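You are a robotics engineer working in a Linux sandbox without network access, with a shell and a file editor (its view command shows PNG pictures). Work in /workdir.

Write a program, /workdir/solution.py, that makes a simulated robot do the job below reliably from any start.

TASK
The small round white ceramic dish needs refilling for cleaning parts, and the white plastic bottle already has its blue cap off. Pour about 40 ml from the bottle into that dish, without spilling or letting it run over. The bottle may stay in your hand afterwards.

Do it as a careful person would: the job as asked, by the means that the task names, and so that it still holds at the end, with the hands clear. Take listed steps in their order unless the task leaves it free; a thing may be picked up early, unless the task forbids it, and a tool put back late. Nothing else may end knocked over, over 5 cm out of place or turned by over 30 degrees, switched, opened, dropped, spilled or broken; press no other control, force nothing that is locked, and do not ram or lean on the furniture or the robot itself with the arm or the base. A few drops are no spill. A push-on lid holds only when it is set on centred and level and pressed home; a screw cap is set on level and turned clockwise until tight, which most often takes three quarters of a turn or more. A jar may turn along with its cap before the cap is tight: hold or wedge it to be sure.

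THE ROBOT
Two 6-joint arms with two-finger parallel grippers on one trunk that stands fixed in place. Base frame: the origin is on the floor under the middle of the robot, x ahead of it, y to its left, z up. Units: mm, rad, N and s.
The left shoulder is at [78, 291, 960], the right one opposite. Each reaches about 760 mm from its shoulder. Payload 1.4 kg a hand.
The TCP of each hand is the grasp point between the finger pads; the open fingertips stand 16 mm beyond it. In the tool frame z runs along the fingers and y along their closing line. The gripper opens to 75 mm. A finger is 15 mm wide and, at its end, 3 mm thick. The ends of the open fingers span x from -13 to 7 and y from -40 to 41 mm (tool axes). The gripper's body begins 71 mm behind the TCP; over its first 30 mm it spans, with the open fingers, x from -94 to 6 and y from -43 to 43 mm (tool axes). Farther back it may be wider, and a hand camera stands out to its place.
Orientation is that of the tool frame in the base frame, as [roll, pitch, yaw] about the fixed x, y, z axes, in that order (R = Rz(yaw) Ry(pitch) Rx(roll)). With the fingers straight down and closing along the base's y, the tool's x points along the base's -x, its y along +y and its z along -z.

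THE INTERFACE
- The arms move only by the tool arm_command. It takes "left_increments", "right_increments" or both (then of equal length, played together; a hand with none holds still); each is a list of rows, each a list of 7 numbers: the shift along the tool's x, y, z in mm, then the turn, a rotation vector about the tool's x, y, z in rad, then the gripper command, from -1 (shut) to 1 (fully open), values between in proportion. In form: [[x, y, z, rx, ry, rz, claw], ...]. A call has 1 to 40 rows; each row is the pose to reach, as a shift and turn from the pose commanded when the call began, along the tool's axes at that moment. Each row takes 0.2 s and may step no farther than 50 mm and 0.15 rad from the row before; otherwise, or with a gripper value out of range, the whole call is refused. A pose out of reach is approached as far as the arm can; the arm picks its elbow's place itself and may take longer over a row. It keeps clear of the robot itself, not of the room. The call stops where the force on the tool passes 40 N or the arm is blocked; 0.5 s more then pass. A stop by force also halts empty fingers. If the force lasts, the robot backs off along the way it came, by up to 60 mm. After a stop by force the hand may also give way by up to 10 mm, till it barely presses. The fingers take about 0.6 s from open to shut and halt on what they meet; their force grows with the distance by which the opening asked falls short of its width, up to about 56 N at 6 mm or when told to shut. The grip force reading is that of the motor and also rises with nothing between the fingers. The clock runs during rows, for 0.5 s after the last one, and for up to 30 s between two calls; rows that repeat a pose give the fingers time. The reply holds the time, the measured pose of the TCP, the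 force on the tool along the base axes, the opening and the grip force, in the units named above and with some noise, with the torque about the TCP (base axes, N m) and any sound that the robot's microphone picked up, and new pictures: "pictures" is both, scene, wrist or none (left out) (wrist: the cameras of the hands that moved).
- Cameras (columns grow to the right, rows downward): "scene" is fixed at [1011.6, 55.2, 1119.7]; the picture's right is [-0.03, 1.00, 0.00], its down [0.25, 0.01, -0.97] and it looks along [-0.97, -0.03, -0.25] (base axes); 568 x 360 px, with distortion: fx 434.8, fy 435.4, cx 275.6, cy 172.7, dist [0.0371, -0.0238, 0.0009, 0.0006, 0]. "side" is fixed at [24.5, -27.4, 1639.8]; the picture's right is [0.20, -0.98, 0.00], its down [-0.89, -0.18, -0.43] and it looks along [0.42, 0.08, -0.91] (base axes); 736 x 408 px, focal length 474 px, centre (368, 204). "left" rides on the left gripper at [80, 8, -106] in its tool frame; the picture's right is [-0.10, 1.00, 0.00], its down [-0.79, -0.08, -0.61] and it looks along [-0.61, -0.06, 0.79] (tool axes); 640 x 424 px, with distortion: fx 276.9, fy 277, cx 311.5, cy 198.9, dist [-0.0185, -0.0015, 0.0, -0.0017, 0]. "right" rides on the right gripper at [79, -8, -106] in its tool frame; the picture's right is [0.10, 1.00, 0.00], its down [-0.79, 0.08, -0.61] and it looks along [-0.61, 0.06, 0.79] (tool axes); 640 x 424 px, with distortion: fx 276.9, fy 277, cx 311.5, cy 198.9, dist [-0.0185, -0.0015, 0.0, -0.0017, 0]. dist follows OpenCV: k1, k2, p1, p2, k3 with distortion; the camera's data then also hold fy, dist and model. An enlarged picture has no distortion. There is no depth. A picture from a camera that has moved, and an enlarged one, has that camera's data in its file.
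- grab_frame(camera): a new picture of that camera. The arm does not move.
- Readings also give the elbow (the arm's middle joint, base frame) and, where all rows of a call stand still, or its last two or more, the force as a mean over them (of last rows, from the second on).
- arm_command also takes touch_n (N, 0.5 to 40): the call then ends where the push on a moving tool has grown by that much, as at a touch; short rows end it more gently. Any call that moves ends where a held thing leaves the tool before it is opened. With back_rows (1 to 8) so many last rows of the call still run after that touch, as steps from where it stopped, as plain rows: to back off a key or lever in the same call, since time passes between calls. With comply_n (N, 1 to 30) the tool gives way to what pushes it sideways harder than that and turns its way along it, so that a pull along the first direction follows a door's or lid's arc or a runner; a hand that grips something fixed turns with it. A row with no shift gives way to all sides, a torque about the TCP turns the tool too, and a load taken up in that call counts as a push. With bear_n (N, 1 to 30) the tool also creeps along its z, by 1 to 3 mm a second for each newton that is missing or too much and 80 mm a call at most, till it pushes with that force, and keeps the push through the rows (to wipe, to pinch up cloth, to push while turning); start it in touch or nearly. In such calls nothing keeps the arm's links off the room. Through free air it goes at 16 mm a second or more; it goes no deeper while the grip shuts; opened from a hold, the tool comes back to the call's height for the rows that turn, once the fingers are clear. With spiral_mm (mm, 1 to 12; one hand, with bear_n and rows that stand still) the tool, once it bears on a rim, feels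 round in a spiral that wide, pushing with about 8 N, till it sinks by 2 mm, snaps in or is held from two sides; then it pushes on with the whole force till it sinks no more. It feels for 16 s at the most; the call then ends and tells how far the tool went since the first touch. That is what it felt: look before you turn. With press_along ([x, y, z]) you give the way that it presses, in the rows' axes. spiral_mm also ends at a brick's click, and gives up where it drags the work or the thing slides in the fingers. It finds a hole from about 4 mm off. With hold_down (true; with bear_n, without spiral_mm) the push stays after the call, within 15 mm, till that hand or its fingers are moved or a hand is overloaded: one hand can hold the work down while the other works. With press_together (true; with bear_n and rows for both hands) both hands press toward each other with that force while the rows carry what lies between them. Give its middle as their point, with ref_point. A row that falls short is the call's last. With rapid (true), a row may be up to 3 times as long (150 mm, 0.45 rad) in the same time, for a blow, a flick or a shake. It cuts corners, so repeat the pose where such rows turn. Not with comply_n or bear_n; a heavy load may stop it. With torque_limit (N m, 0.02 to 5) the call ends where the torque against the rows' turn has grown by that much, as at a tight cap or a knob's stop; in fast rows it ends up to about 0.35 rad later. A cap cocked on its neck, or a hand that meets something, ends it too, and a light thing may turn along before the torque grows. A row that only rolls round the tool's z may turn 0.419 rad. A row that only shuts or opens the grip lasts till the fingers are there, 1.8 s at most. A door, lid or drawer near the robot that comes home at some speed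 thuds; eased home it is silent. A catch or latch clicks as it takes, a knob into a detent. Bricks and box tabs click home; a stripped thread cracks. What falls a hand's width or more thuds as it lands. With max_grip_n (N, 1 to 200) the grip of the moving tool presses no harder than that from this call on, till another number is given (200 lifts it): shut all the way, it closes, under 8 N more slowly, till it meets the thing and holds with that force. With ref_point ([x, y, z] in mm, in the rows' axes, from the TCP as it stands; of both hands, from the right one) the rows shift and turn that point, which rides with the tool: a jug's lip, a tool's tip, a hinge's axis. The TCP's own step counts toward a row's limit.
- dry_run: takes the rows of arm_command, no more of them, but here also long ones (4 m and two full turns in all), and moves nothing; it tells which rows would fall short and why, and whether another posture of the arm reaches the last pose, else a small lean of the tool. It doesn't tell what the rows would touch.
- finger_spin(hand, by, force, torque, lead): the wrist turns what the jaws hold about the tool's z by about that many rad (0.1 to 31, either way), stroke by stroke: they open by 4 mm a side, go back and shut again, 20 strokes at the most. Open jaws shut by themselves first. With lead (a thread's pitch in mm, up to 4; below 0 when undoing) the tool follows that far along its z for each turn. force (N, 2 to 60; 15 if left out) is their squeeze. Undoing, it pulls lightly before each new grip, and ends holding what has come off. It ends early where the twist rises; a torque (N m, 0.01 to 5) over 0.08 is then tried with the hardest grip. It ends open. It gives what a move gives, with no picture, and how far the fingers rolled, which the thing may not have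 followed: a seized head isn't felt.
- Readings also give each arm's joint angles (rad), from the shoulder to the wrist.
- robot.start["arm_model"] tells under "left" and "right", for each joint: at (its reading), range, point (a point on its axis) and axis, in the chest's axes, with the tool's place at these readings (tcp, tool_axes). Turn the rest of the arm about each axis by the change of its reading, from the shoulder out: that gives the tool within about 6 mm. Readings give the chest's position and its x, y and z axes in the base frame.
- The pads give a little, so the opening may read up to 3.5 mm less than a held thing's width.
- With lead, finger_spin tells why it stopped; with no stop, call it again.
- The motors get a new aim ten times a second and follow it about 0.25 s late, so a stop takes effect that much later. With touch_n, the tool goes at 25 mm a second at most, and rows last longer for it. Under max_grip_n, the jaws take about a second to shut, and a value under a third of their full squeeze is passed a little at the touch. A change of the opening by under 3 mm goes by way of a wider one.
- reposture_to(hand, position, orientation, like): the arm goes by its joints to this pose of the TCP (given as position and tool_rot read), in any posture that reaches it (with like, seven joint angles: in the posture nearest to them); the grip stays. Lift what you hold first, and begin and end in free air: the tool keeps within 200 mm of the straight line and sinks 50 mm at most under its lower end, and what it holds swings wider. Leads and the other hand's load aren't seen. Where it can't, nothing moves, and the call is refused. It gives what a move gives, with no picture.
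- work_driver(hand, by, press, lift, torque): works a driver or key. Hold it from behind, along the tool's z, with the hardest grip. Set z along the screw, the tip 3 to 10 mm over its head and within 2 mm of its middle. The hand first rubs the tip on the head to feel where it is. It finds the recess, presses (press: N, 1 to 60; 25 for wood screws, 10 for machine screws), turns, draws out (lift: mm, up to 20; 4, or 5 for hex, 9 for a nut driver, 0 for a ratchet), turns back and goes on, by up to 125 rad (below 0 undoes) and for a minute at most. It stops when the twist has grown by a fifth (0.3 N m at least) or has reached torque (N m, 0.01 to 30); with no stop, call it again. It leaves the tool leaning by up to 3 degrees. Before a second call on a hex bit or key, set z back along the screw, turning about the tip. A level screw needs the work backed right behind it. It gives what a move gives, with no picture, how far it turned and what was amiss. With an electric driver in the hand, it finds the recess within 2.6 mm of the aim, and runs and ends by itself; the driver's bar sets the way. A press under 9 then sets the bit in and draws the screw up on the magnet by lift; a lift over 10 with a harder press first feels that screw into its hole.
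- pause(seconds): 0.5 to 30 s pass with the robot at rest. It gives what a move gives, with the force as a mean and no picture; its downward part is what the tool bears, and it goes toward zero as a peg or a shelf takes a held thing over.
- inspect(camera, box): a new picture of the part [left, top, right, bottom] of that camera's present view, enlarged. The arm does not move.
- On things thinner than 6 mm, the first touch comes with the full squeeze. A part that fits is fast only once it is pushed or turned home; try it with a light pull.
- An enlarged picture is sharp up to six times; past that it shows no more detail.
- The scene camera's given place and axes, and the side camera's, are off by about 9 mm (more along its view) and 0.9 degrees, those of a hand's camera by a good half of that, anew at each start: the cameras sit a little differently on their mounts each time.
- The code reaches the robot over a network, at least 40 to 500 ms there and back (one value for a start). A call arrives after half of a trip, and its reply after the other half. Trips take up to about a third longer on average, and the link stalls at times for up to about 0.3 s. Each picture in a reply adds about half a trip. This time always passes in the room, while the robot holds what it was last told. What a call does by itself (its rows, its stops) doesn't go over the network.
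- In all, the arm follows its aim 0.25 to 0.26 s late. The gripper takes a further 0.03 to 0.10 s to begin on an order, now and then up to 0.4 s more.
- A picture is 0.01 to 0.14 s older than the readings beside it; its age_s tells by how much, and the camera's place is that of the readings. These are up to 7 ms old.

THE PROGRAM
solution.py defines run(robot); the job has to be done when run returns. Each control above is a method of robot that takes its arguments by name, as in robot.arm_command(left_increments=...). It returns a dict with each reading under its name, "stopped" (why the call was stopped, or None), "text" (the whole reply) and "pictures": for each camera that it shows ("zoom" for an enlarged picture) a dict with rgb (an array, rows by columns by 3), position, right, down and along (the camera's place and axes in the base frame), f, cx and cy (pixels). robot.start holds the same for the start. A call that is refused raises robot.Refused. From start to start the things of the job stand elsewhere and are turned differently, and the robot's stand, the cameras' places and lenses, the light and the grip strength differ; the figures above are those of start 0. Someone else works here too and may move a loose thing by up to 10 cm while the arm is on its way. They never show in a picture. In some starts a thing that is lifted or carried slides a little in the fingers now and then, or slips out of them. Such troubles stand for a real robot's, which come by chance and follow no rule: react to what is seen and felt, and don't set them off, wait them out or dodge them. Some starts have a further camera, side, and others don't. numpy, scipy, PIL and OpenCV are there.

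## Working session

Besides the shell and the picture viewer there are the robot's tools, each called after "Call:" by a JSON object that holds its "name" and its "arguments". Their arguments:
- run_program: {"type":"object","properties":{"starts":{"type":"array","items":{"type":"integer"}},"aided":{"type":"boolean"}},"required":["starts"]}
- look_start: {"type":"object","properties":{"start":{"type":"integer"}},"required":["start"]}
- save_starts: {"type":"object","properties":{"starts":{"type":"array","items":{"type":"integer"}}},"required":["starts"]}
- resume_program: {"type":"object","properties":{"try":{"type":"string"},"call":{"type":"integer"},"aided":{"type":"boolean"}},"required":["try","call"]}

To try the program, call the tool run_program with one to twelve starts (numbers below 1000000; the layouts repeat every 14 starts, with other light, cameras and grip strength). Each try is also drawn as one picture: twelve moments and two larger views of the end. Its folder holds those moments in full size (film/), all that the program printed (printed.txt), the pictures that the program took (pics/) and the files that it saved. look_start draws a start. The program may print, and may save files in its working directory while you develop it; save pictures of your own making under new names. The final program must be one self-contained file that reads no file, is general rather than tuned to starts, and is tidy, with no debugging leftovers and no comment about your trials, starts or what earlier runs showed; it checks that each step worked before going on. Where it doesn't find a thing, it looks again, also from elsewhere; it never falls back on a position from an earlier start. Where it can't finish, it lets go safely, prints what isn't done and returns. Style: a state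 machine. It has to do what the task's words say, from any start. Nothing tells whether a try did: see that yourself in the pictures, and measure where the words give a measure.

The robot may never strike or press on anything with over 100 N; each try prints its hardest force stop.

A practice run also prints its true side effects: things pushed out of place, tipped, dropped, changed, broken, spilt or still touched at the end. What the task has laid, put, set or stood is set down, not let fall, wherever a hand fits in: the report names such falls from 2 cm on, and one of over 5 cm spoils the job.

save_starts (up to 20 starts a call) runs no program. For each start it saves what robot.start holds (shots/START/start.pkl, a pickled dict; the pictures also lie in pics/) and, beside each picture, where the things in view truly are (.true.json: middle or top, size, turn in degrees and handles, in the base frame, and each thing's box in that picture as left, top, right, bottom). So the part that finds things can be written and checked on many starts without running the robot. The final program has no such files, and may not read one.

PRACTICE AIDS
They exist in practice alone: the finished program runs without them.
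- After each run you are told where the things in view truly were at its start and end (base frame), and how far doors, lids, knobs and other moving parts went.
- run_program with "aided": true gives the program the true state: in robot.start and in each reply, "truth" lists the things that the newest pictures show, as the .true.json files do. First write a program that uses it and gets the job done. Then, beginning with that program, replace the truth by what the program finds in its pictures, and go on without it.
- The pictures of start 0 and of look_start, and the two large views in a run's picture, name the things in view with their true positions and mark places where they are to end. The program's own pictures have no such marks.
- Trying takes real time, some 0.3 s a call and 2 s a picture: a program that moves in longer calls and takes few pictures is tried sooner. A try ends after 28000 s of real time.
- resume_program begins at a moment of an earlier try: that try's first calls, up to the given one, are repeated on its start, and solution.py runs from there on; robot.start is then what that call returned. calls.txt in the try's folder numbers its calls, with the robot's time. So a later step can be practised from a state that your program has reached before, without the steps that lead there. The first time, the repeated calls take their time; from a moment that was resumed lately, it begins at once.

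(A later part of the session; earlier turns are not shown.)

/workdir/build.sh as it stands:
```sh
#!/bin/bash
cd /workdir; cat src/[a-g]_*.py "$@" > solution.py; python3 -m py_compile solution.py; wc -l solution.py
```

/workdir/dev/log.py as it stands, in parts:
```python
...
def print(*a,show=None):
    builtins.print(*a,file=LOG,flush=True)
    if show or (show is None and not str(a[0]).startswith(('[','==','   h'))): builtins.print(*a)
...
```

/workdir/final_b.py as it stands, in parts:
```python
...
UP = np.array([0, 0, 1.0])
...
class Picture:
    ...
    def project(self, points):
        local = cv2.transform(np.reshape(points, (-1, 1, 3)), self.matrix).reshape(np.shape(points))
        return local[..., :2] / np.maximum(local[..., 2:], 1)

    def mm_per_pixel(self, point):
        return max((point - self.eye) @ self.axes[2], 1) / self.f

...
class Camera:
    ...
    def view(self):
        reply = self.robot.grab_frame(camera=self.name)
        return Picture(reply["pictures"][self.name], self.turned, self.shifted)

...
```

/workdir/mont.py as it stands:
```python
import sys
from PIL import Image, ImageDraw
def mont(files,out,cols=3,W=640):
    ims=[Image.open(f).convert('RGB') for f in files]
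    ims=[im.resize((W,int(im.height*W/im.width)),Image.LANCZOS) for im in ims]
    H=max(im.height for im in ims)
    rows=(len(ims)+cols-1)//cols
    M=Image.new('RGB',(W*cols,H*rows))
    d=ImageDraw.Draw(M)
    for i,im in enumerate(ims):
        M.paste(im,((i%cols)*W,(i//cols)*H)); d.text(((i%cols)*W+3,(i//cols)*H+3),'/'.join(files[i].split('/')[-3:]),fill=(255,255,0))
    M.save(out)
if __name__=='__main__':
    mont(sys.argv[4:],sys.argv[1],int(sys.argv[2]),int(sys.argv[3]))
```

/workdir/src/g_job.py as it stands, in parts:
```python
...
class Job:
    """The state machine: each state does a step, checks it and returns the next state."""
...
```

Call:
{"name": "run_program", "arguments": {"starts": [2002,2003,2004,2005,2006,2007,2008,2009,2010,2011,2012,2013]}}

```text
start 2002: the program ran to its end; ended at 97 s after 66 calls; force stops 0; side effects: none; picture: runs/033_start2002/film.png
truly, at the start (base frame, mm): alcohol bottle middle [325.0, 30.0, 841.0], turned 87.0 degrees; cleaning dish middle [492.0, 45.0, 794.0], turned -80.0 degrees; alcohol bottle cap middle [400.0, 170.0, 787.0], turned 90.0 degrees; orange right-turning propeller middle [611.0, -92.0, 783.0], turned -134.0 degrees; orange left-turning propeller middle [626.0, 50.0, 783.0], turned -171.0 degrees; capacitor middle [621.0, -201.0, 790.0], turned -170.0 degrees
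truly, at the end (base frame, mm): alcohol bottle middle [428.0, 7.0, 874.0], turned 151.0 degrees; cleaning dish middle [492.0, 45.0, 794.0], turned -80.0 degrees; alcohol bottle cap middle [400.0, 170.0, 787.0], turned 90.0 degrees; orange right-turning propeller middle [611.0, -92.0, 783.0], turned -134.0 degrees; orange left-turning propeller middle [626.0, 50.0, 783.0], turned -171.0 degrees; green left-turning propeller middle [715.0, -41.0, 783.0], turned 152.0 degrees; capacitor middle [621.0, -201.0, 790.0], turned -170.0 degrees; spare battery connector middle [663.0, -203.0, 784.0], turned 131.0 degrees; arm switch middle [824.0, -29.0, 854.0], turned to -16.0 degrees (shut -16.0, open 16.0); purple battery plug middle [689.0, -201.0, 784.0], turned 96.0 degrees; transmitter model wheel middle [828.0, 29.0, 847.0], turned to -0.0 degrees (shut 0.0, open 360.0); purple standoff middle [705.0, -204.0, 783.0], turned 90.0 degrees; beeper switch middle [818.0, 86.0, 854.0], turned to -16.0 degrees (shut -16.0, open 16.0); transmitter select key middle [846.0, 30.0, 835.0], slid to -0.0 (shut 0.0, open 1.0); battery lead middle [676.0, -261.0, 790.0]; battery lead middle [684.0, -261.0, 790.0]
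truly, parts that move: arm switch turns from -16 (shut) to 16 (open) degrees: -16 at the start, -16 to -16 on the way, -16 at the end; transmitter model wheel turns from 0 (shut) to 360 (open) degrees: -0 at the start, -0 to -0 on the way, -0 at the end; beeper switch turns from -16 (shut) to 16 (open) degrees: -16 at the start, -16 to -16 on the way, -16 at the end; transmitter select key slides from 0 (shut) to 1 (open) mm: -0 at the start, -0 to -0 on the way, -0 at the end
Done: the dish holds about 38 ml.

start 2003: the program ran to its end; ended at 120 s after 75 calls; force stops 0; side effects: none; picture: runs/033_start2003/film.png
truly, at the start (base frame, mm): alcohol bottle middle [500.0, 27.0, 841.0], turned 103.0 degrees; cleaning dish middle [408.0, -65.0, 794.0], turned 172.0 degrees; alcohol bottle cap middle [400.0, 170.0, 787.0], turned 90.0 degrees; capacitor middle [621.0, -201.0, 790.0], turned -170.0 degrees; orange right-turning propeller middle [611.0, -92.0, 783.0], turned -134.0 degrees; spare battery connector middle [663.0, -203.0, 784.0], turned 131.0 degrees; orange left-turning propeller middle [626.0, 50.0, 783.0], turned -171.0 degrees
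truly, at the end (base frame, mm): alcohol bottle middle [329.0, -79.0, 878.0], turned 110.0 degrees; cleaning dish middle [408.0, -65.0, 794.0], turned 172.0 degrees; capacitor middle [621.0, -201.0, 790.0], turned -170.0 degrees; orange right-turning propeller middle [611.0, -92.0, 783.0], turned -134.0 degrees; spare battery connector middle [663.0, -203.0, 784.0], turned 131.0 degrees; alcohol bottle cap middle [400.0, 170.0, 787.0], turned 90.0 degrees; orange left-turning propeller middle [626.0, 50.0, 783.0], turned -171.0 degrees; battery charger plug middle [602.0, -510.0, 828.0], turned 90.0 degrees; green left-turning propeller middle [715.0, -42.0, 783.0], turned 152.0 degrees; green right-turning propeller middle [797.0, -137.0, 783.0], turned 115.0 degrees; battery charger cord middle [685.0, -488.0, 802.0]; arm switch middle [824.0, -30.0, 854.0], turned to -16.0 degrees (shut -16.0, open 16.0); soldering station plug middle [602.0, -610.0, 828.0], turned 90.0 degrees; transmitter model wheel middle [828.0, 28.0, 847.0], turned to -0.0 degrees (shut 0.0, open 360.0)
truly, parts that move: arm switch turns from -16 (shut) to 16 (open) degrees: -16 at the start, -16 to -16 on the way, -16 at the end; charge current dial turns from 0 (shut) to 120 (open) degrees: 0 at the start, 0 to 0 on the way, 0 at the end; transmitter model wheel turns from 0 (shut) to 360 (open) degrees: -0 at the start, -0 to -0 on the way, -0 at the end; beeper switch turns from -16 (shut) to 16 (open) degrees: -16 at the start, -16 to -16 on the way, -16 at the end
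Done: the dish holds about 40 ml.

start 2004: the program ran to its end; ended at 185 s after 92 calls; force stops 0; side effects: none; picture: runs/033_start2004/film.png
truly, at the start (base frame, mm): alcohol bottle middle [477.0, 68.0, 841.0], turned 69.0 degrees; cleaning dish middle [504.0, -58.0, 794.0], turned 105.0 degrees; alcohol bottle cap middle [450.0, 170.0, 787.0], turned 90.0 degrees; capacitor middle [671.0, -201.0, 790.0], turned -170.0 degrees; orange right-turning propeller middle [661.0, -92.0, 783.0], turned -134.0 degrees
truly, at the end (base frame, mm): alcohol bottle middle [546.0, -124.0, 883.0], turned 98.0 degrees; cleaning dish middle [504.0, -58.0, 794.0], turned 105.0 degrees; orange right-turning propeller middle [661.0, -92.0, 783.0], turned -134.0 degrees; capacitor middle [671.0, -201.0, 790.0], turned -170.0 degrees; orange left-turning propeller middle [676.0, 50.0, 783.0], turned -171.0 degrees; spare battery connector middle [713.0, -203.0, 784.0], turned 131.0 degrees; purple battery plug middle [739.0, -201.0, 784.0], turned 96.0 degrees; purple standoff middle [755.0, -204.0, 783.0], turned 90.0 degrees; battery lead middle [726.0, -261.0, 790.0]; battery lead middle [733.0, -261.0, 790.0]; green left-turning propeller middle [765.0, -42.0, 783.0], turned 152.0 degrees; alcohol bottle cap middle [450.0, 170.0, 787.0], turned 90.0 degrees; beeper switch middle [868.0, 86.0, 854.0], turned to -16.0 degrees (shut -16.0, open 16.0); white parts tray middle [826.0, 174.0, 797.0], turned 92.0 degrees; transmitter model wheel middle [878.0, 28.0, 847.0], turned to -0.0 degrees (shut 0.0, open 360.0); purple flight battery middle [720.0, -345.0, 795.0], turned -92.0 degrees
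truly, parts that move: arm switch turns from -16 (shut) to 16 (open) degrees: -16 at the start, -16 to -16 on the way, -16 at the end; transmitter model wheel turns from 0 (shut) to 360 (open) degrees: -0 at the start, -0 to -0 on the way, -0 at the end; beeper switch turns from -16 (shut) to 16 (open) degrees: -16 at the start, -16 to -16 on the way, -16 at the end; transmitter select key slides from 0 (shut) to 1 (open) mm: -0 at the start, -0 to -0 on the way, -0 at the end; roll stick turns from 0 (shut) to 22 (open) degrees: -0 at the start, -0 to -0 on the way, -0 at the end; pitch stick turns from 0 (shut) to 24 (open) degrees: -0.1 at the start, -0.1 to -0.1 on the way, -0.1 at the end; transmitter back key slides from 0 (shut) to 1 (open) mm: -0 at the start, -0 to -0 on the way, -0 at the end
Trouble in step grasp: the bottle has slipped.
Done: the dish holds about 39 ml.

start 2005: the program ran to its end; ended at 103 s after 64 calls; force stops 0; side effects: none; picture: runs/033_start2005/film.png
truly, at the start (base frame, mm): alcohol bottle middle [473.0, 233.0, 841.0], turned 178.0 degrees; cleaning dish middle [431.0, 92.0, 794.0], turned 77.0 degrees; alcohol bottle cap middle [400.0, 220.0, 787.0], turned 90.0 degrees; battery charger plug middle [602.0, -460.0, 828.0], turned 90.0 degrees; purple flight battery middle [670.0, -295.0, 795.0], turned -92.0 degrees; battery lead middle [676.0, -211.0, 790.0]; battery lead middle [683.0, -211.0, 790.0]; battery charger cord middle [685.0, -438.0, 802.0]; soldering station plug middle [602.0, -560.0, 828.0], turned 90.0 degrees; orange right-turning propeller middle [611.0, -42.0, 783.0], turned -134.0 degrees; soldering station cord middle [675.0, -559.0, 806.0]; battery charger middle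 [790.0, -350.0, 809.0], turned 90.0 degrees; solder fume fan plug middle [602.0, -660.0, 828.0], turned 90.0 degrees; battery checker middle [795.0, -218.0, 793.0], turned 90.0 degrees; charge current dial middle [812.0, -384.0, 838.0], turned to 0.0 degrees (shut 0.0, open 120.0); orange left-turning propeller middle [626.0, 100.0, 783.0], turned -171.0 degrees
truly, at the end (base frame, mm): alcohol bottle middle [364.0, 52.0, 895.0], turned 177.0 degrees; cleaning dish middle [431.0, 92.0, 794.0], turned 77.0 degrees; alcohol bottle cap middle [400.0, 220.0, 787.0], turned 90.0 degrees; orange right-turning propeller middle [611.0, -42.0, 783.0], turned -134.0 degrees; capacitor middle [621.0, -151.0, 790.0], turned -170.0 degrees; orange left-turning propeller middle [626.0, 100.0, 783.0], turned -171.0 degrees; spare battery connector middle [663.0, -153.0, 784.0], turned 131.0 degrees; purple battery plug middle [689.0, -151.0, 784.0], turned 96.0 degrees; purple standoff middle [705.0, -154.0, 783.0], turned 90.0 degrees; battery lead middle [676.0, -211.0, 790.0]; battery lead middle [683.0, -211.0, 790.0]; purple flight battery middle [670.0, -295.0, 795.0], turned -92.0 degrees; battery checker middle [795.0, -218.0, 793.0], turned 90.0 degrees; white parts tray middle [776.0, 224.0, 797.0], turned 92.0 degrees; charger start key middle [770.0, -315.0, 828.0], slid to -0.0 (shut 0.0, open 2.0)
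truly, parts that move: charge current dial turns from 0 (shut) to 120 (open) degrees: 0 at the start, 0 to 0 on the way, 0 at the end; arm switch turns from -16 (shut) to 16 (open) degrees: -16 at the start, -16 to -16 on the way, -16 at the end; transmitter model wheel turns from 0 (shut) to 360 (open) degrees: -0 at the start, -0 to -0 on the way, -0 at the end; beeper switch turns from -16 (shut) to 16 (open) degrees: -16 at the start, -16 to -16 on the way, -16 at the end; yaw stick turns from 0 (shut) to 22 (open) degrees: -0 at the start, -0 to -0 on the way, -0 at the end; roll stick turns from 0 (shut) to 22 (open) degrees: -0 at the start, -0 to -0 on the way, -0 at the end; charger start key slides from 0 (shut) to 2 (open) mm: -0 at the start, -0 to -0 on the way, -0 at the end
Done: the dish holds about 38 ml.

start 2006: the program ran to its end; ended at 100 s after 66 calls; force stops 0; side effects: none; picture: runs/033_start2006/film.png
truly, at the start (base frame, mm): alcohol bottle middle [475.0, 56.0, 841.0], turned 21.0 degrees; cleaning dish middle [461.0, -67.0, 794.0], turned 8.0 degrees; alcohol bottle cap middle [400.0, 120.0, 787.0], turned 90.0 degrees; orange right-turning propeller middle [611.0, -142.0, 783.0], turned -134.0 degrees
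truly, at the end (base frame, mm): alcohol bottle middle [382.0, -87.0, 875.0], turned 18.0 degrees; cleaning dish middle [461.0, -67.0, 794.0], turned 8.0 degrees; orange right-turning propeller middle [611.0, -142.0, 783.0], turned -134.0 degrees; capacitor middle [621.0, -251.0, 790.0], turned -170.0 degrees; alcohol bottle cap middle [400.0, 120.0, 787.0], turned 90.0 degrees; spare battery connector middle [663.0, -253.0, 784.0], turned 131.0 degrees; purple battery plug middle [689.0, -251.0, 784.0], turned 96.0 degrees; battery lead middle [676.0, -311.0, 790.0]; purple standoff middle [705.0, -254.0, 783.0], turned 90.0 degrees; battery lead middle [684.0, -311.0, 790.0]; orange left-turning propeller middle [626.0, 0.0, 783.0], turned -171.0 degrees; green left-turning propeller middle [715.0, -91.0, 783.0], turned 152.0 degrees; purple flight battery middle [670.0, -395.0, 795.0], turned -92.0 degrees; green right-turning propeller middle [797.0, -187.0, 783.0], turned 115.0 degrees; battery checker middle [795.0, -318.0, 793.0], turned 90.0 degrees; transmitter model wheel middle [828.0, -21.0, 847.0], turned to -0.0 degrees (shut 0.0, open 360.0)
truly, parts that move: transmitter model wheel turns from 0 (shut) to 360 (open) degrees: -0 at the start, -0 to -0 on the way, -0 at the end; arm switch turns from -16 (shut) to 16 (open) degrees: -16 at the start, -16 to -16 on the way, -16 at the end; beeper switch turns from -16 (shut) to 16 (open) degrees: -16 at the start, -16 to -16 on the way, -16 at the end
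Done: the dish holds about 42 ml.

start 2007: the program ran to its end; ended at 97 s after 67 calls; force stops 0; side effects: none; picture: runs/033_start2007/film.png
truly, at the start (base frame, mm): alcohol bottle middle [318.0, 108.0, 841.0], turned -60.0 degrees; cleaning dish middle [429.0, -127.0, 794.0], turned -127.0 degrees; alcohol bottle cap middle [400.0, 220.0, 787.0], turned 90.0 degrees; capacitor middle [621.0, -151.0, 790.0], turned -170.0 degrees; orange left-turning propeller middle [626.0, 100.0, 783.0], turned -171.0 degrees; orange right-turning propeller middle [611.0, -42.0, 783.0], turned -134.0 degrees; spare battery connector middle [663.0, -153.0, 784.0], turned 131.0 degrees; battery lead middle [676.0, -211.0, 790.0]
truly, at the end (base frame, mm): alcohol bottle middle [355.0, -103.0, 891.0], turned -118.0 degrees; cleaning dish middle [429.0, -127.0, 794.0], turned -127.0 degrees; orange right-turning propeller middle [611.0, -42.0, 783.0], turned -134.0 degrees; capacitor middle [621.0, -151.0, 790.0], turned -170.0 degrees; orange left-turning propeller middle [626.0, 100.0, 783.0], turned -171.0 degrees; spare battery connector middle [663.0, -153.0, 784.0], turned 131.0 degrees; green left-turning propeller middle [715.0, 9.0, 783.0], turned 152.0 degrees; purple battery plug middle [689.0, -151.0, 784.0], turned 96.0 degrees; purple standoff middle [705.0, -154.0, 783.0], turned 90.0 degrees; battery lead middle [676.0, -211.0, 790.0]; battery lead middle [684.0, -211.0, 790.0]; alcohol bottle cap middle [400.0, 220.0, 787.0], turned 90.0 degrees; green right-turning propeller middle [797.0, -87.0, 783.0], turned 115.0 degrees; purple flight battery middle [670.0, -295.0, 795.0], turned -92.0 degrees; drone transmitter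 middle [843.0, 80.0, 799.0], turned 93.0 degrees; battery checker middle [795.0, -218.0, 793.0], turned 90.0 degrees
truly, parts that move: transmitter model wheel turns from 0 (shut) to 360 (open) degrees: -0 at the start, -0 to -0 on the way, -0 at the end; beeper switch turns from -16 (shut) to 16 (open) degrees: -16 at the start, -16 to -16 on the way, -16 at the end
Done: the dish holds about 37 ml.

start 2008: the program ran to its end; ended at 94 s after 63 calls; force stops 0; side effects: none; picture: runs/033_start2008/film.png
truly, at the start (base frame, mm): alcohol bottle middle [692.0, -28.0, 841.0], turned -62.0 degrees; cleaning dish middle [605.0, 30.0, 794.0], turned 166.0 degrees
truly, at the end (base frame, mm): alcohol bottle middle [640.0, -34.0, 897.0], turned -26.0 degrees; cleaning dish middle [605.0, 30.0, 794.0], turned 166.0 degrees; alcohol bottle cap middle [650.0, 220.0, 787.0], turned 90.0 degrees; orange right-turning propeller middle [861.0, -42.0, 783.0], turned -134.0 degrees; capacitor middle [871.0, -151.0, 790.0], turned -170.0 degrees; orange left-turning propeller middle [876.0, 100.0, 783.0], turned -171.0 degrees; spare battery connector middle [913.0, -153.0, 784.0], turned 131.0 degrees; purple battery plug middle [939.0, -150.0, 784.0], turned 96.0 degrees; battery lead middle [926.0, -211.0, 790.0]; purple standoff middle [955.0, -154.0, 783.0], turned 90.0 degrees; green left-turning propeller middle [965.0, 9.0, 783.0], turned 152.0 degrees; battery lead middle [934.0, -211.0, 790.0]; purple flight battery middle [920.0, -295.0, 795.0], turned -92.0 degrees; white parts tray middle [1026.0, 224.0, 797.0], turned 92.0 degrees; green right-turning propeller middle [1047.0, -87.0, 783.0], turned 115.0 degrees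; arm switch middle [1074.0, 21.0, 854.0], turned to -16.0 degrees (shut -16.0, open 16.0)
truly, parts that move: arm switch turns from -16 (shut) to 16 (open) degrees: -16 at the start, -16 to -16 on the way, -16 at the end; transmitter model wheel turns from 0 (shut) to 360 (open) degrees: -0 at the start, -0 to -0 on the way, -0 at the end
Done: the dish holds about 38 ml.

start 2009: the program ran to its end; ended at 117 s after 65 calls; force stops 0; side effects: none; picture: runs/033_start2009/film.png
truly, at the start (base frame, mm): alcohol bottle middle [395.0, 59.0, 841.0], turned 139.0 degrees; cleaning dish middle [460.0, -60.0, 794.0], turned 13.0 degrees; alcohol bottle cap middle [450.0, 170.0, 787.0], turned 90.0 degrees
truly, at the end (base frame, mm): alcohol bottle middle [378.0, -88.0, 881.0], turned 159.0 degrees; cleaning dish middle [460.0, -60.0, 794.0], turned 13.0 degrees; capacitor middle [671.0, -201.0, 790.0], turned -170.0 degrees; orange right-turning propeller middle [661.0, -92.0, 783.0], turned -134.0 degrees; spare battery connector middle [713.0, -203.0, 784.0], turned 131.0 degrees; purple battery plug middle [739.0, -201.0, 784.0], turned 96.0 degrees; battery lead middle [726.0, -261.0, 790.0]; alcohol bottle cap middle [450.0, 170.0, 787.0], turned 90.0 degrees; battery lead middle [733.0, -261.0, 790.0]; purple standoff middle [755.0, -204.0, 783.0], turned 90.0 degrees; orange left-turning propeller middle [676.0, 50.0, 783.0], turned -171.0 degrees; green left-turning propeller middle [765.0, -42.0, 783.0], turned 152.0 degrees; purple flight battery middle [720.0, -345.0, 795.0], turned -92.0 degrees; green right-turning propeller middle [847.0, -137.0, 783.0], turned 115.0 degrees; battery checker middle [845.0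, -268.0, 793.0], turned 90.0 degrees; battery charger plug middle [652.0, -510.0, 828.0], turned 90.0 degrees
truly, parts that move: transmitter model wheel turns from 0 (shut) to 360 (open) degrees: -0 at the start, -0 to -0 on the way, -0 at the end; arm switch turns from -16 (shut) to 16 (open) degrees: -16 at the start, -16 to -16 on the way, -16 at the end; beeper switch turns from -16 (shut) to 16 (open) degrees: -16 at the start, -16 to -16 on the way, -16 at the end
Done: the dish holds about 39 ml.

start 2010: the program ran to its end; ended at 95 s after 65 calls; force stops 0; side effects: none; picture: runs/033_start2010/film.png
truly, at the start (base frame, mm): alcohol bottle middle [363.0, -67.0, 841.0], turned -128.0 degrees; cleaning dish middle [372.0, -213.0, 794.0], turned -55.0 degrees; alcohol bottle cap middle [400.0, 120.0, 787.0], turned 90.0 degrees; capacitor middle [621.0, -251.0, 790.0], turned -170.0 degrees; orange right-turning propeller middle [611.0, -142.0, 783.0], turned -134.0 degrees; spare battery connector middle [663.0, -253.0, 784.0], turned 131.0 degrees; battery lead middle [676.0, -311.0, 790.0]
truly, at the end (base frame, mm): alcohol bottle middle [302.0, -175.0, 891.0], turned 154.0 degrees; cleaning dish middle [372.0, -213.0, 794.0], turned -55.0 degrees; orange right-turning propeller middle [611.0, -142.0, 783.0], turned -134.0 degrees; orange left-turning propeller middle [626.0, 0.0, 783.0], turned -171.0 degrees; capacitor middle [621.0, -251.0, 790.0], turned -170.0 degrees; alcohol bottle cap middle [400.0, 120.0, 787.0], turned 90.0 degrees; green left-turning propeller middle [715.0, -92.0, 783.0], turned 152.0 degrees; spare battery connector middle [663.0, -253.0, 784.0], turned 131.0 degrees; purple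 battery plug middle [689.0, -251.0, 784.0], turned 96.0 degrees; purple standoff middle [705.0, -254.0, 783.0], turned 90.0 degrees; battery lead middle [676.0, -311.0, 790.0]; battery lead middle [683.0, -311.0, 790.0]; transmitter model wheel middle [828.0, -22.0, 847.0], turned to -0.0 degrees (shut 0.0, open 360.0); green right-turning propeller middle [797.0, -187.0, 783.0], turned 115.0 degrees; throttle stick middle [856.0, -62.0, 822.0], turned to -24.0 degrees (shut -24.0, open 24.0); purple flight battery middle [670.0, -395.0, 795.0], turned -92.0 degrees
truly, parts that move: transmitter model wheel turns from 0 (shut) to 360 (open) degrees: -0 at the start, -0 to -0 on the way, -0 at the end; throttle stick turns from -24 (shut) to 24 (open) degrees: -24 at the start, -24 to -24 on the way, -24 at the end; arm switch turns from -16 (shut) to 16 (open) degrees: -16 at the start, -16 to -16 on the way, -16 at the end; beeper switch turns from -16 (shut) to 16 (open) degrees: -16 at the start, -16 to -16 on the way, -16 at the end
Done: the dish holds about 40 ml.

start 2011: the program ran to its end; ended at 113 s after 78 calls; force stops 0; side effects: none; picture: runs/033_start2011/film.png
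truly, at the start (base frame, mm): alcohol bottle middle [437.0, -72.0, 841.0], turned 93.0 degrees; cleaning dish middle [420.0, -224.0, 794.0], turned 159.0 degrees; alcohol bottle cap middle [400.0, 120.0, 787.0], turned 90.0 degrees; capacitor middle [621.0, -251.0, 790.0], turned -170.0 degrees; orange right-turning propeller middle [611.0, -142.0, 783.0], turned -134.0 degrees; spare battery connector middle [663.0, -253.0, 784.0], turned 131.0 degrees; battery lead middle [676.0, -311.0, 790.0]
truly, at the end (base frame, mm): alcohol bottle middle [352.0, -188.0, 874.0], turned 54.0 degrees; cleaning dish middle [420.0, -224.0, 794.0], turned 159.0 degrees; orange right-turning propeller middle [611.0, -142.0, 783.0], turned -134.0 degrees; orange left-turning propeller middle [626.0, 0.0, 783.0], turned -171.0 degrees; capacitor middle [621.0, -251.0, 790.0], turned -170.0 degrees; alcohol bottle cap middle [400.0, 120.0, 787.0], turned 90.0 degrees; green left-turning propeller middle [715.0, -92.0, 783.0], turned 152.0 degrees; spare battery connector middle [663.0, -253.0, 784.0], turned 131.0 degrees; purple battery plug middle [689.0, -251.0, 784.0], turned 96.0 degrees; transmitter model wheel middle [828.0, -22.0, 847.0], turned to -0.0 degrees (shut 0.0, open 360.0); purple standoff middle [705.0, -254.0, 783.0], turned 90.0 degrees; battery lead middle [676.0, -311.0, 790.0]; transmitter select key middle [846.0, -21.0, 835.0], slid to -0.0 (shut 0.0, open 1.0); battery lead middle [683.0, -311.0, 790.0]; white parts tray middle [776.0, 124.0, 797.0], turned 92.0 degrees; transmitter back key middle [858.0, -20.0, 829.0], slid to -0.0 (shut 0.0, open 1.0)
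truly, parts that move: transmitter model wheel turns from 0 (shut) to 360 (open) degrees: -0 at the start, -0 to -0 on the way, -0 at the end; transmitter select key slides from 0 (shut) to 1 (open) mm: -0 at the start, -0 to -0 on the way, -0 at the end; transmitter back key slides from 0 (shut) to 1 (open) mm: -0 at the start, -0 to -0 on the way, -0 at the end; arm switch turns from -16 (shut) to 16 (open) degrees: -16 at the start, -16 to -16 on the way, -16 at the end; beeper switch turns from -16 (shut) to 16 (open) degrees: -16 at the start, -16 to -16 on the way, -16 at the end
Done: the dish holds about 40 ml.

start 2012: the program ran to its end; ended at 124 s after 65 calls; force stops 0; side effects: none; picture: runs/033_start2012/film.png
truly, at the start (base frame, mm): alcohol bottle middle [512.0, 82.0, 841.0], turned 130.0 degrees; cleaning dish middle [483.0, -110.0, 794.0], turned 115.0 degrees; alcohol bottle cap middle [450.0, 170.0, 787.0], turned 90.0 degrees; capacitor middle [671.0, -201.0, 790.0], turned -170.0 degrees
truly, at the end (base frame, mm): alcohol bottle middle [532.0, -53.0, 893.0], turned 83.0 degrees; cleaning dish middle [483.0, -110.0, 794.0], turned 115.0 degrees; capacitor middle [671.0, -201.0, 790.0], turned -170.0 degrees; orange right-turning propeller middle [661.0, -92.0, 783.0], turned -134.0 degrees; spare battery connector middle [713.0, -203.0, 784.0], turned 131.0 degrees; battery lead middle [726.0, -261.0, 790.0]; battery lead middle [733.0, -261.0, 790.0]; purple battery plug middle [739.0, -201.0, 784.0], turned 96.0 degrees; orange left-turning propeller middle [676.0, 50.0, 783.0], turned -171.0 degrees; purple standoff middle [755.0, -204.0, 783.0], turned 90.0 degrees; purple flight battery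 middle [720.0, -345.0, 795.0], turned -92.0 degrees; green left-turning propeller middle [765.0, -42.0, 783.0], turned 152.0 degrees; alcohol bottle cap middle [450.0, 170.0, 787.0], turned 90.0 degrees; charger start key middle [820.0, -365.0, 828.0], slid to -0.0 (shut 0.0, open 2.0); battery checker middle [845.0, -268.0, 793.0], turned 90.0 degrees; battery charger plug middle [652.0, -510.0, 828.0], turned 90.0 degrees
truly, parts that move: charger start key slides from 0 (shut) to 2 (open) mm: -0 at the start, -0 to -0 on the way, -0 at the end
Done: the dish holds about 41 ml.

start 2013: the program ran to its end; ended at 104 s after 65 calls; force stops 0; side effects: none; picture: runs/033_start2013/film.png
truly, at the start (base frame, mm): alcohol bottle middle [474.0, 8.0, 841.0], turned 50.0 degrees; cleaning dish middle [477.0, -130.0, 794.0], turned -47.0 degrees; alcohol bottle cap middle [450.0, 120.0, 787.0], turned 90.0 degrees; orange right-turning propeller middle [661.0, -142.0, 783.0], turned -134.0 degrees; capacitor middle [671.0, -251.0, 790.0], turned -170.0 degrees
truly, at the end (base frame, mm): alcohol bottle middle [528.0, -78.0, 893.0], turned 2.0 degrees; cleaning dish middle [477.0, -130.0, 794.0], turned -47.0 degrees; capacitor middle [671.0, -251.0, 790.0], turned -170.0 degrees; orange right-turning propeller middle [661.0, -142.0, 783.0], turned -134.0 degrees; spare battery connector middle [713.0, -253.0, 784.0], turned 131.0 degrees; orange left-turning propeller middle [676.0, 0.0, 783.0], turned -171.0 degrees; battery lead middle [726.0, -311.0, 790.0]; purple battery plug middle [739.0, -251.0, 784.0], turned 96.0 degrees; battery lead middle [734.0, -311.0, 790.0]; purple standoff middle [755.0, -254.0, 783.0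], turned 90.0 degrees; alcohol bottle cap middle [450.0, 120.0, 787.0], turned 90.0 degrees; purple flight battery middle [720.0, -395.0, 795.0], turned -92.0 degrees; green left-turning propeller middle [765.0, -91.0, 783.0], turned 152.0 degrees; green right-turning propeller middle [847.0, -187.0, 783.0], turned 115.0 degrees; battery checker middle [845.0, -318.0, 793.0], turned 90.0 degrees; arm switch middle [874.0, -79.0, 854.0], turned to -16.0 degrees (shut -16.0, open 16.0)
truly, parts that move: arm switch turns from -16 (shut) to 16 (open) degrees: -16 at the start, -16 to -16 on the way, -16 at the end
Done: the dish holds about 43 ml.
```

Call:
{"name": "run_program", "arguments": {"starts": [2014,2015]}}

```text
start 2014: the program ran to its end; ended at 101 s after 67 calls; force stops 0; side effects: none; picture: runs/034_start2014/film.png
truly, at the start (base frame, mm): alcohol bottle middle [444.0, -17.0, 841.0], turned -86.0 degrees; cleaning dish middle [457.0, -147.0, 794.0], turned -144.0 degrees; alcohol bottle cap middle [450.0, 170.0, 787.0], turned 90.0 degrees; capacitor middle [671.0, -201.0, 790.0], turned -170.0 degrees; orange right-turning propeller middle [661.0, -92.0, 783.0], turned -134.0 degrees
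truly, at the end (base frame, mm): alcohol bottle middle [517.0, -95.0, 887.0], turned -135.0 degrees; cleaning dish middle [457.0, -147.0, 794.0], turned -144.0 degrees; orange right-turning propeller middle [661.0, -92.0, 783.0], turned -134.0 degrees; capacitor middle [671.0, -201.0, 790.0], turned -170.0 degrees; spare battery connector middle [713.0, -203.0, 784.0], turned 131.0 degrees; orange left-turning propeller middle [676.0, 50.0, 783.0], turned -171.0 degrees; battery lead middle [726.0, -261.0, 790.0]; purple battery plug middle [739.0, -201.0, 784.0], turned 96.0 degrees; battery lead middle [733.0, -261.0, 790.0]; purple flight battery middle [720.0, -345.0, 795.0], turned -92.0 degrees; purple standoff middle [755.0, -204.0, 783.0], turned 90.0 degrees; green left-turning propeller middle [765.0, -42.0, 783.0], turned 152.0 degrees; alcohol bottle cap middle [450.0, 170.0, 787.0], turned 90.0 degrees; battery charger plug middle [652.0, -510.0, 828.0], turned 90.0 degrees; charger start key middle [820.0, -365.0, 828.0], slid to -0.0 (shut 0.0, open 2.0); green right-turning propeller middle [847.0, -137.0, 783.0], turned 115.0 degrees
truly, parts that move: charger start key slides from 0 (shut) to 2 (open) mm: -0 at the start, -0 to -0 on the way, -0 at the end
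Done: the dish holds about 42 ml.

start 2015: the program ran to its end; ended at 106 s after 64 calls; force stops 0; side effects: none; picture: runs/034_start2015/film.png
truly, at the start (base frame, mm): alcohol bottle middle [429.0, 76.0, 841.0], turned -42.0 degrees; cleaning dish middle [421.0, -194.0, 794.0], turned -158.0 degrees; alcohol bottle cap middle [400.0, 170.0, 787.0], turned 90.0 degrees; capacitor middle [621.0, -201.0, 790.0], turned -170.0 degrees; orange right-turning propeller middle [611.0, -92.0, 783.0], turned -134.0 degrees; spare battery connector middle [663.0, -203.0, 784.0], turned 131.0 degrees
truly, at the end (base frame, mm): alcohol bottle middle [489.0, -149.0, 884.0], turned -108.0 degrees; cleaning dish middle [421.0, -194.0, 794.0], turned -158.0 degrees; capacitor middle [621.0, -201.0, 790.0], turned -170.0 degrees; orange right-turning propeller middle [611.0, -92.0, 783.0], turned -134.0 degrees; battery lead middle [676.0, -261.0, 790.0]; spare battery connector middle [663.0, -203.0, 784.0], turned 131.0 degrees; battery lead middle [683.0, -261.0, 790.0]; purple flight battery middle [670.0, -345.0, 795.0], turned -92.0 degrees; purple battery plug middle [689.0, -201.0, 784.0], turned 96.0 degrees; purple standoff middle [705.0, -204.0, 783.0], turned 90.0 degrees; orange left-turning propeller middle [626.0, 50.0, 783.0], turned -171.0 degrees; battery charger plug middle [602.0, -510.0, 828.0], turned 90.0 degrees; green left-turning propeller middle [715.0, -42.0, 783.0], turned 152.0 degrees; charger start key middle [770.0, -365.0, 828.0], slid to -0.0 (shut 0.0, open 2.0); battery checker middle [795.0, -268.0, 793.0], turned 90.0 degrees; battery charger cord middle [685.0, -488.0, 802.0]
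truly, parts that move: charger start key slides from 0 (shut) to 2 (open) mm: -0 at the start, -0 to -0 on the way, -0 at the end
Done: the dish holds about 40 ml.
```

```bash
cd /workdir; files=""; for d in runs/033_start* runs/034_start*; do files="$files $(ls $d/pics/*_zoom.png | sort | tail -1)"; done; python3 mont.py /tmp/levels033.png 4 400 $files; cmp solution.py final_b.py && cmp solution.py runs/034_start2015/solution.py && echo "tested file is the final one"; grep -n -E "open\(|pickle|json|truth|imwrite|TODO" solution.py
```

```text
tested file is the final one
491:        self.misreading = np.zeros((2, 3))      # the shift and turn from its reading to the truth
```

View /tmp/levels033.png

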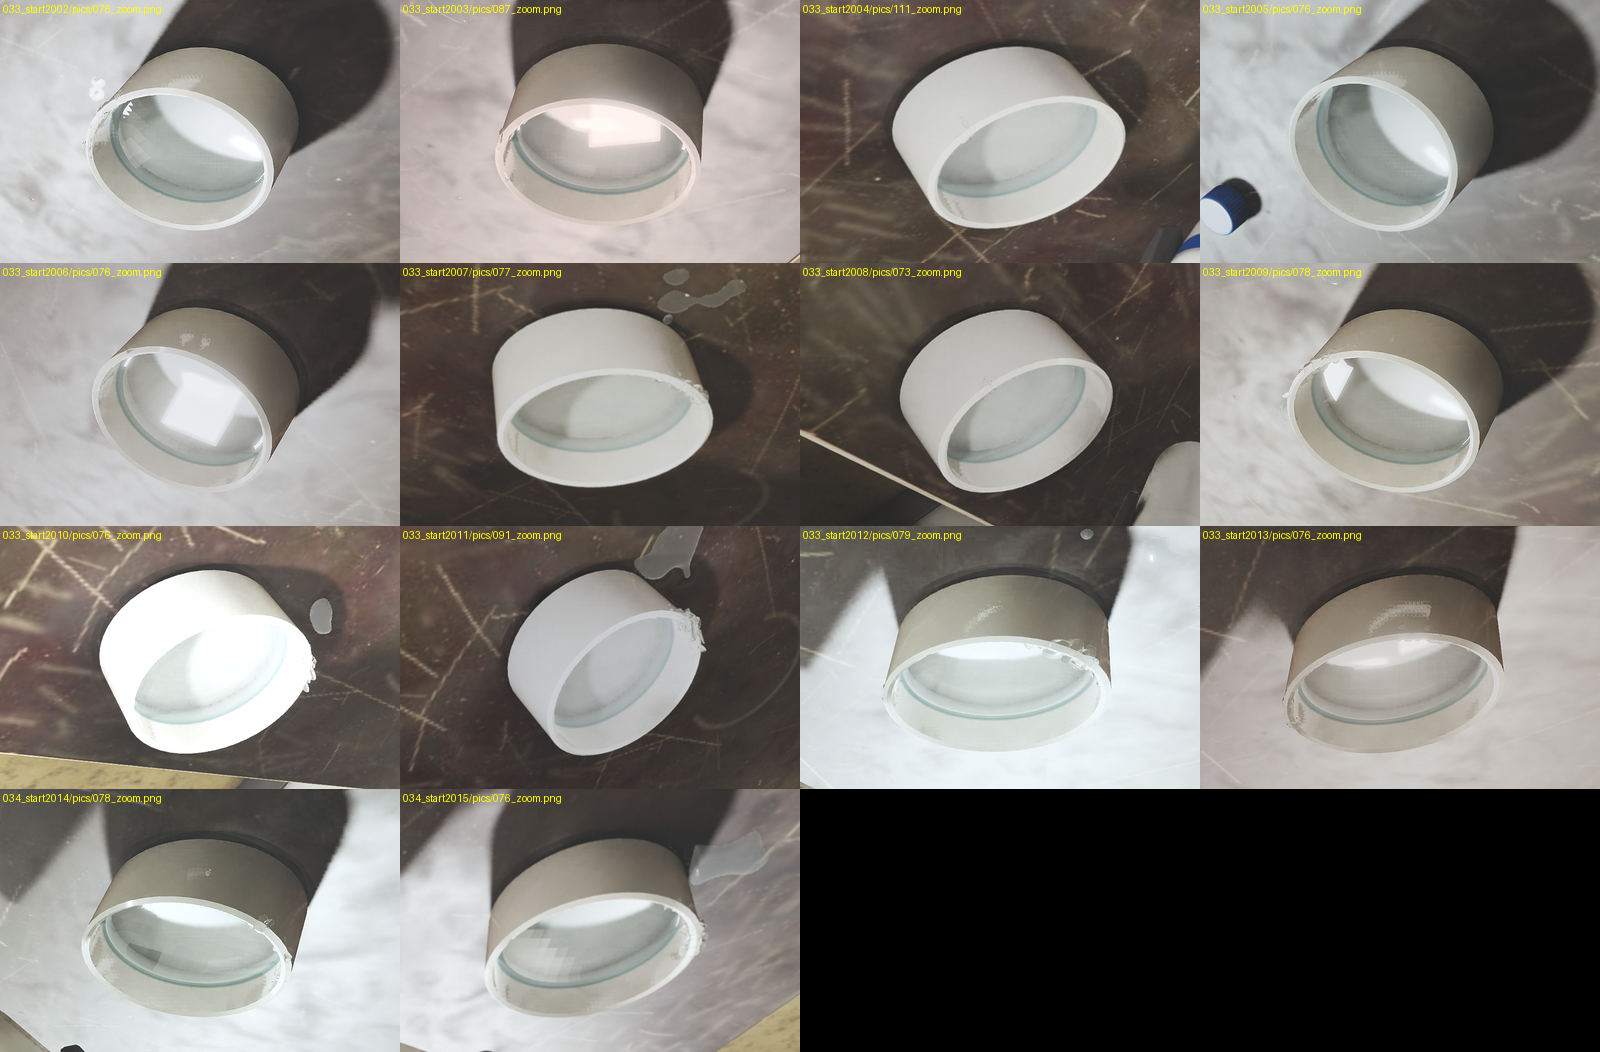

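View /workdir/runs/033_start2004/film.png

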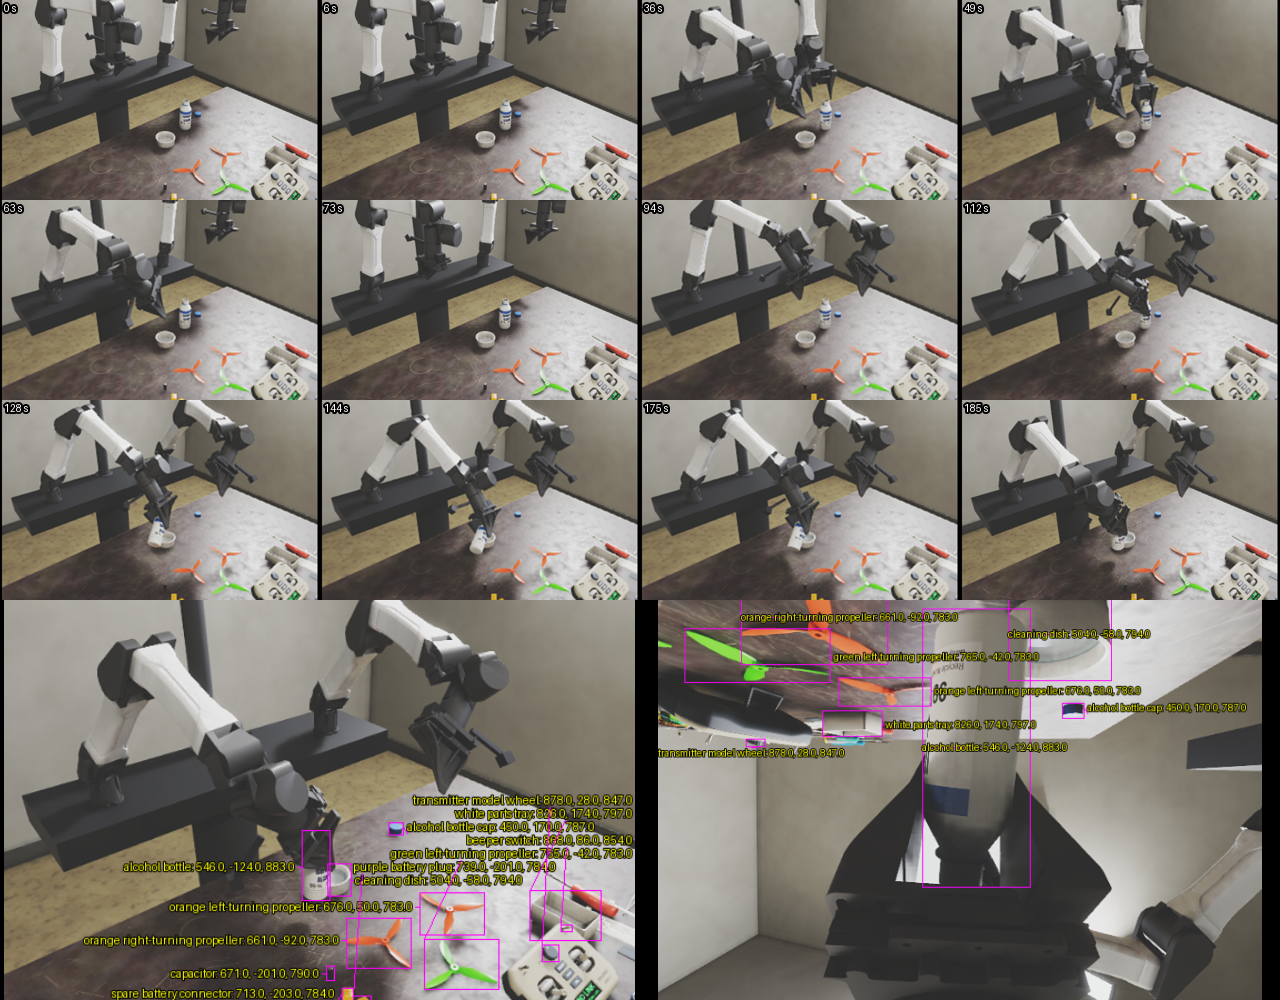

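```bash
cd /workdir; python3 - <<'E'
import glob,sys
sys.path.insert(0,'.')
from mont import mont
F=[]
for d in ['033_start2007','033_start2011','034_start2015']:
    z=sorted(glob.glob(f'runs/{d}/pics/*_zoom.png'))
    n=5 if '2011' in d else 3
    print(d,[f.split('/')[-1] for f in sorted(glob.glob(f'runs/{d}/pics/*.png'))][-14:])
    last=z[-1]; k=int(last.split('/')[-1][:3])
    wide=glob.glob(f'runs/{d}/pics/{k-1:03d}_*.png')[0]
    F+=[z[-n],z[-1],wide]
mont(F,'/tmp/a.png',3,530)
E
```

```text
033_start2007 ['049_left.png', '050_zoom.png', '051_zoom.png', '054_right.png', '055_left.png', '056_zoom.png', '057_zoom.png', '064_left.png', '065_zoom.png', '067_right.png', '068_left.png', '069_zoom.png', '076_left.png', '077_zoom.png']
033_start2011 ['058_zoom.png', '059_zoom.png', '066_left.png', '067_zoom.png', '069_right.png', '070_left.png', '071_zoom.png', '078_left.png', '079_zoom.png', '081_right.png', '082_left.png', '083_zoom.png', '090_left.png', '091_zoom.png']
034_start2015 ['048_right.png', '049_zoom.png', '050_zoom.png', '052_left.png', '053_right.png', '054_zoom.png', '055_zoom.png', '063_right.png', '064_zoom.png', '066_left.png', '067_right.png', '068_zoom.png', '075_right.png', '076_zoom.png']
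```

View /tmp/a.png

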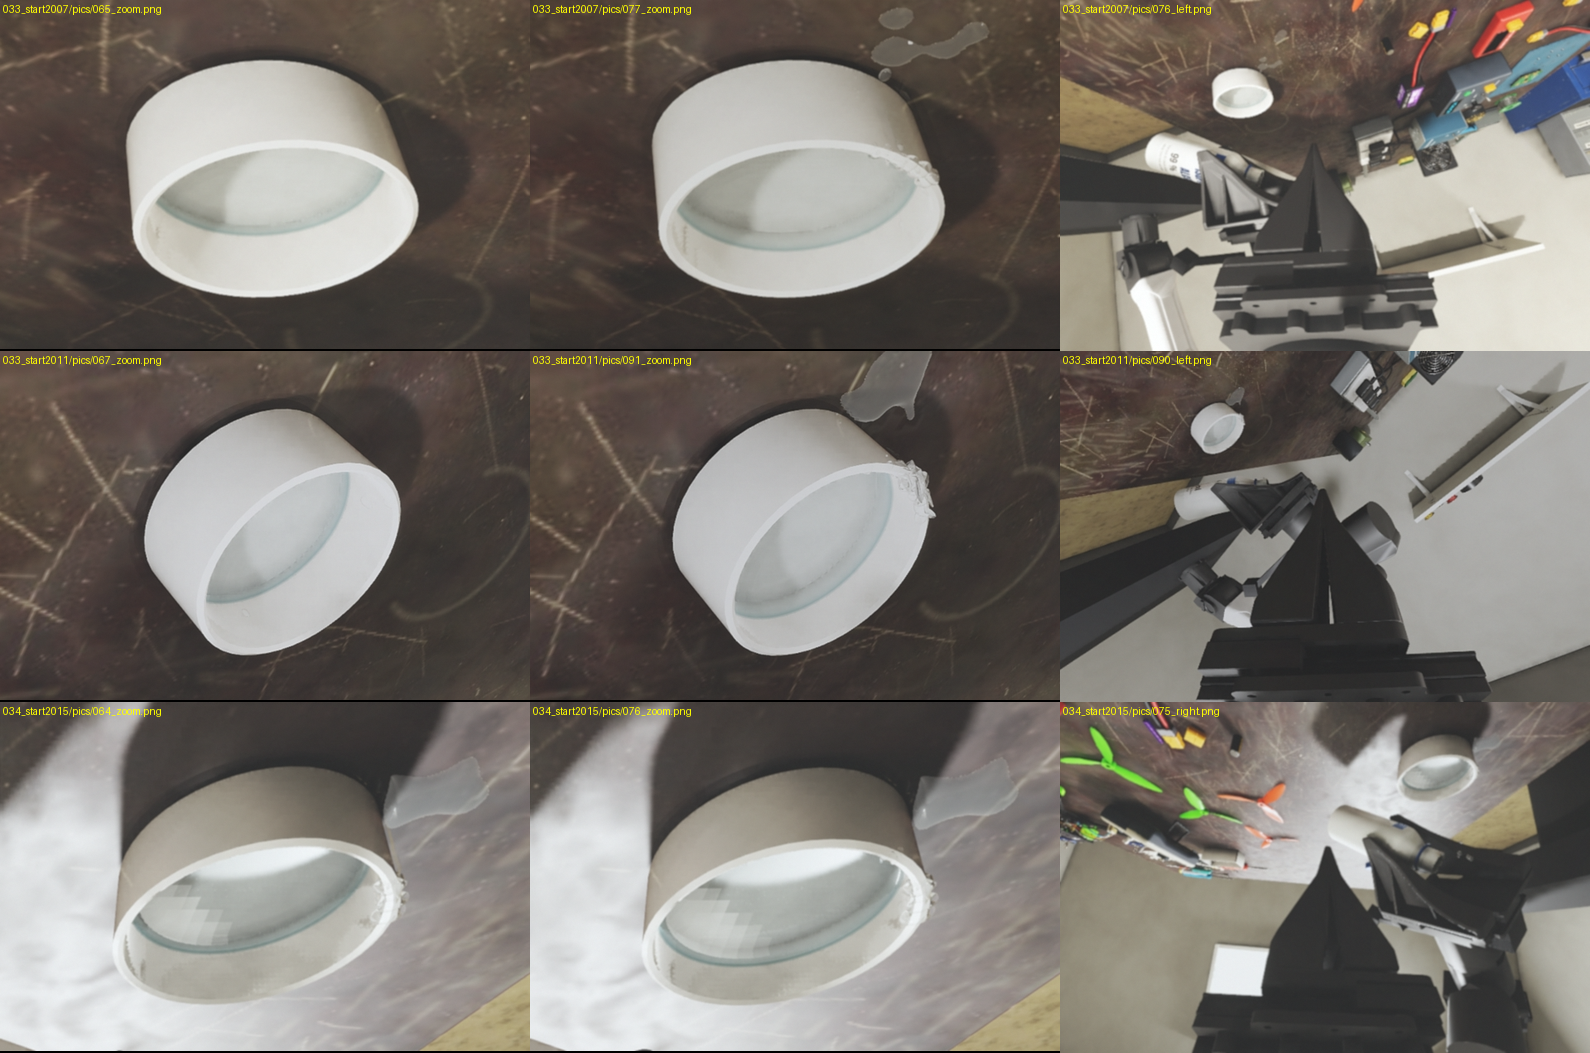

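```bash
cd /workdir; cat > dev/f7.py <<'E'


# ======== FILM THE DOSES ========
_tip2=Job.tip
DOSE=[0]
def snap(s,tag):
    cam=s.plan.watcher.camera
    if not hasattr(s,'box'):
        v=cam.view(); c=s.dish.foot+UP*35; u=v.project(c); w=75/v.mm_per_pixel(c); h=w*424/640
        u=np.clip(u,[w,h],v.size-[w,h]); s.box=[int(x) for x in (u[0]-w,u[1]-h,u[0]+w,u[1]+h)]
    r=s.robot.inspect(camera=cam.name,box=s.box); im=np.ascontiguousarray(np.asarray(r['pictures']['zoom']['rgb'])[::-1,::-1,::-1])
    cv2.imwrite(f'd{DOSE[0]}_{tag}.jpg',im); return r
def tip(s,tilt,lift,spin=.4,rest=1):
    if rest!=20:
        _tip2(s,tilt,lift,spin,rest)
        if getattr(s,'dosed',0): s.dosed=0; snap(s,'z')
        return
    DOSE[0]+=1; snap(s,'a')
    _tip2(s,tilt,lift,spin,0); s.dosed=1
    for k in range(9): r=snap(s,str(k))
    print('[ filmed',[k for k in r if k!='pictures'][:5],r['text'][:100])
Job.tip=tip
E
./build.sh dev/log.py dev/f7.py
```

```text
1207 solution.py
```

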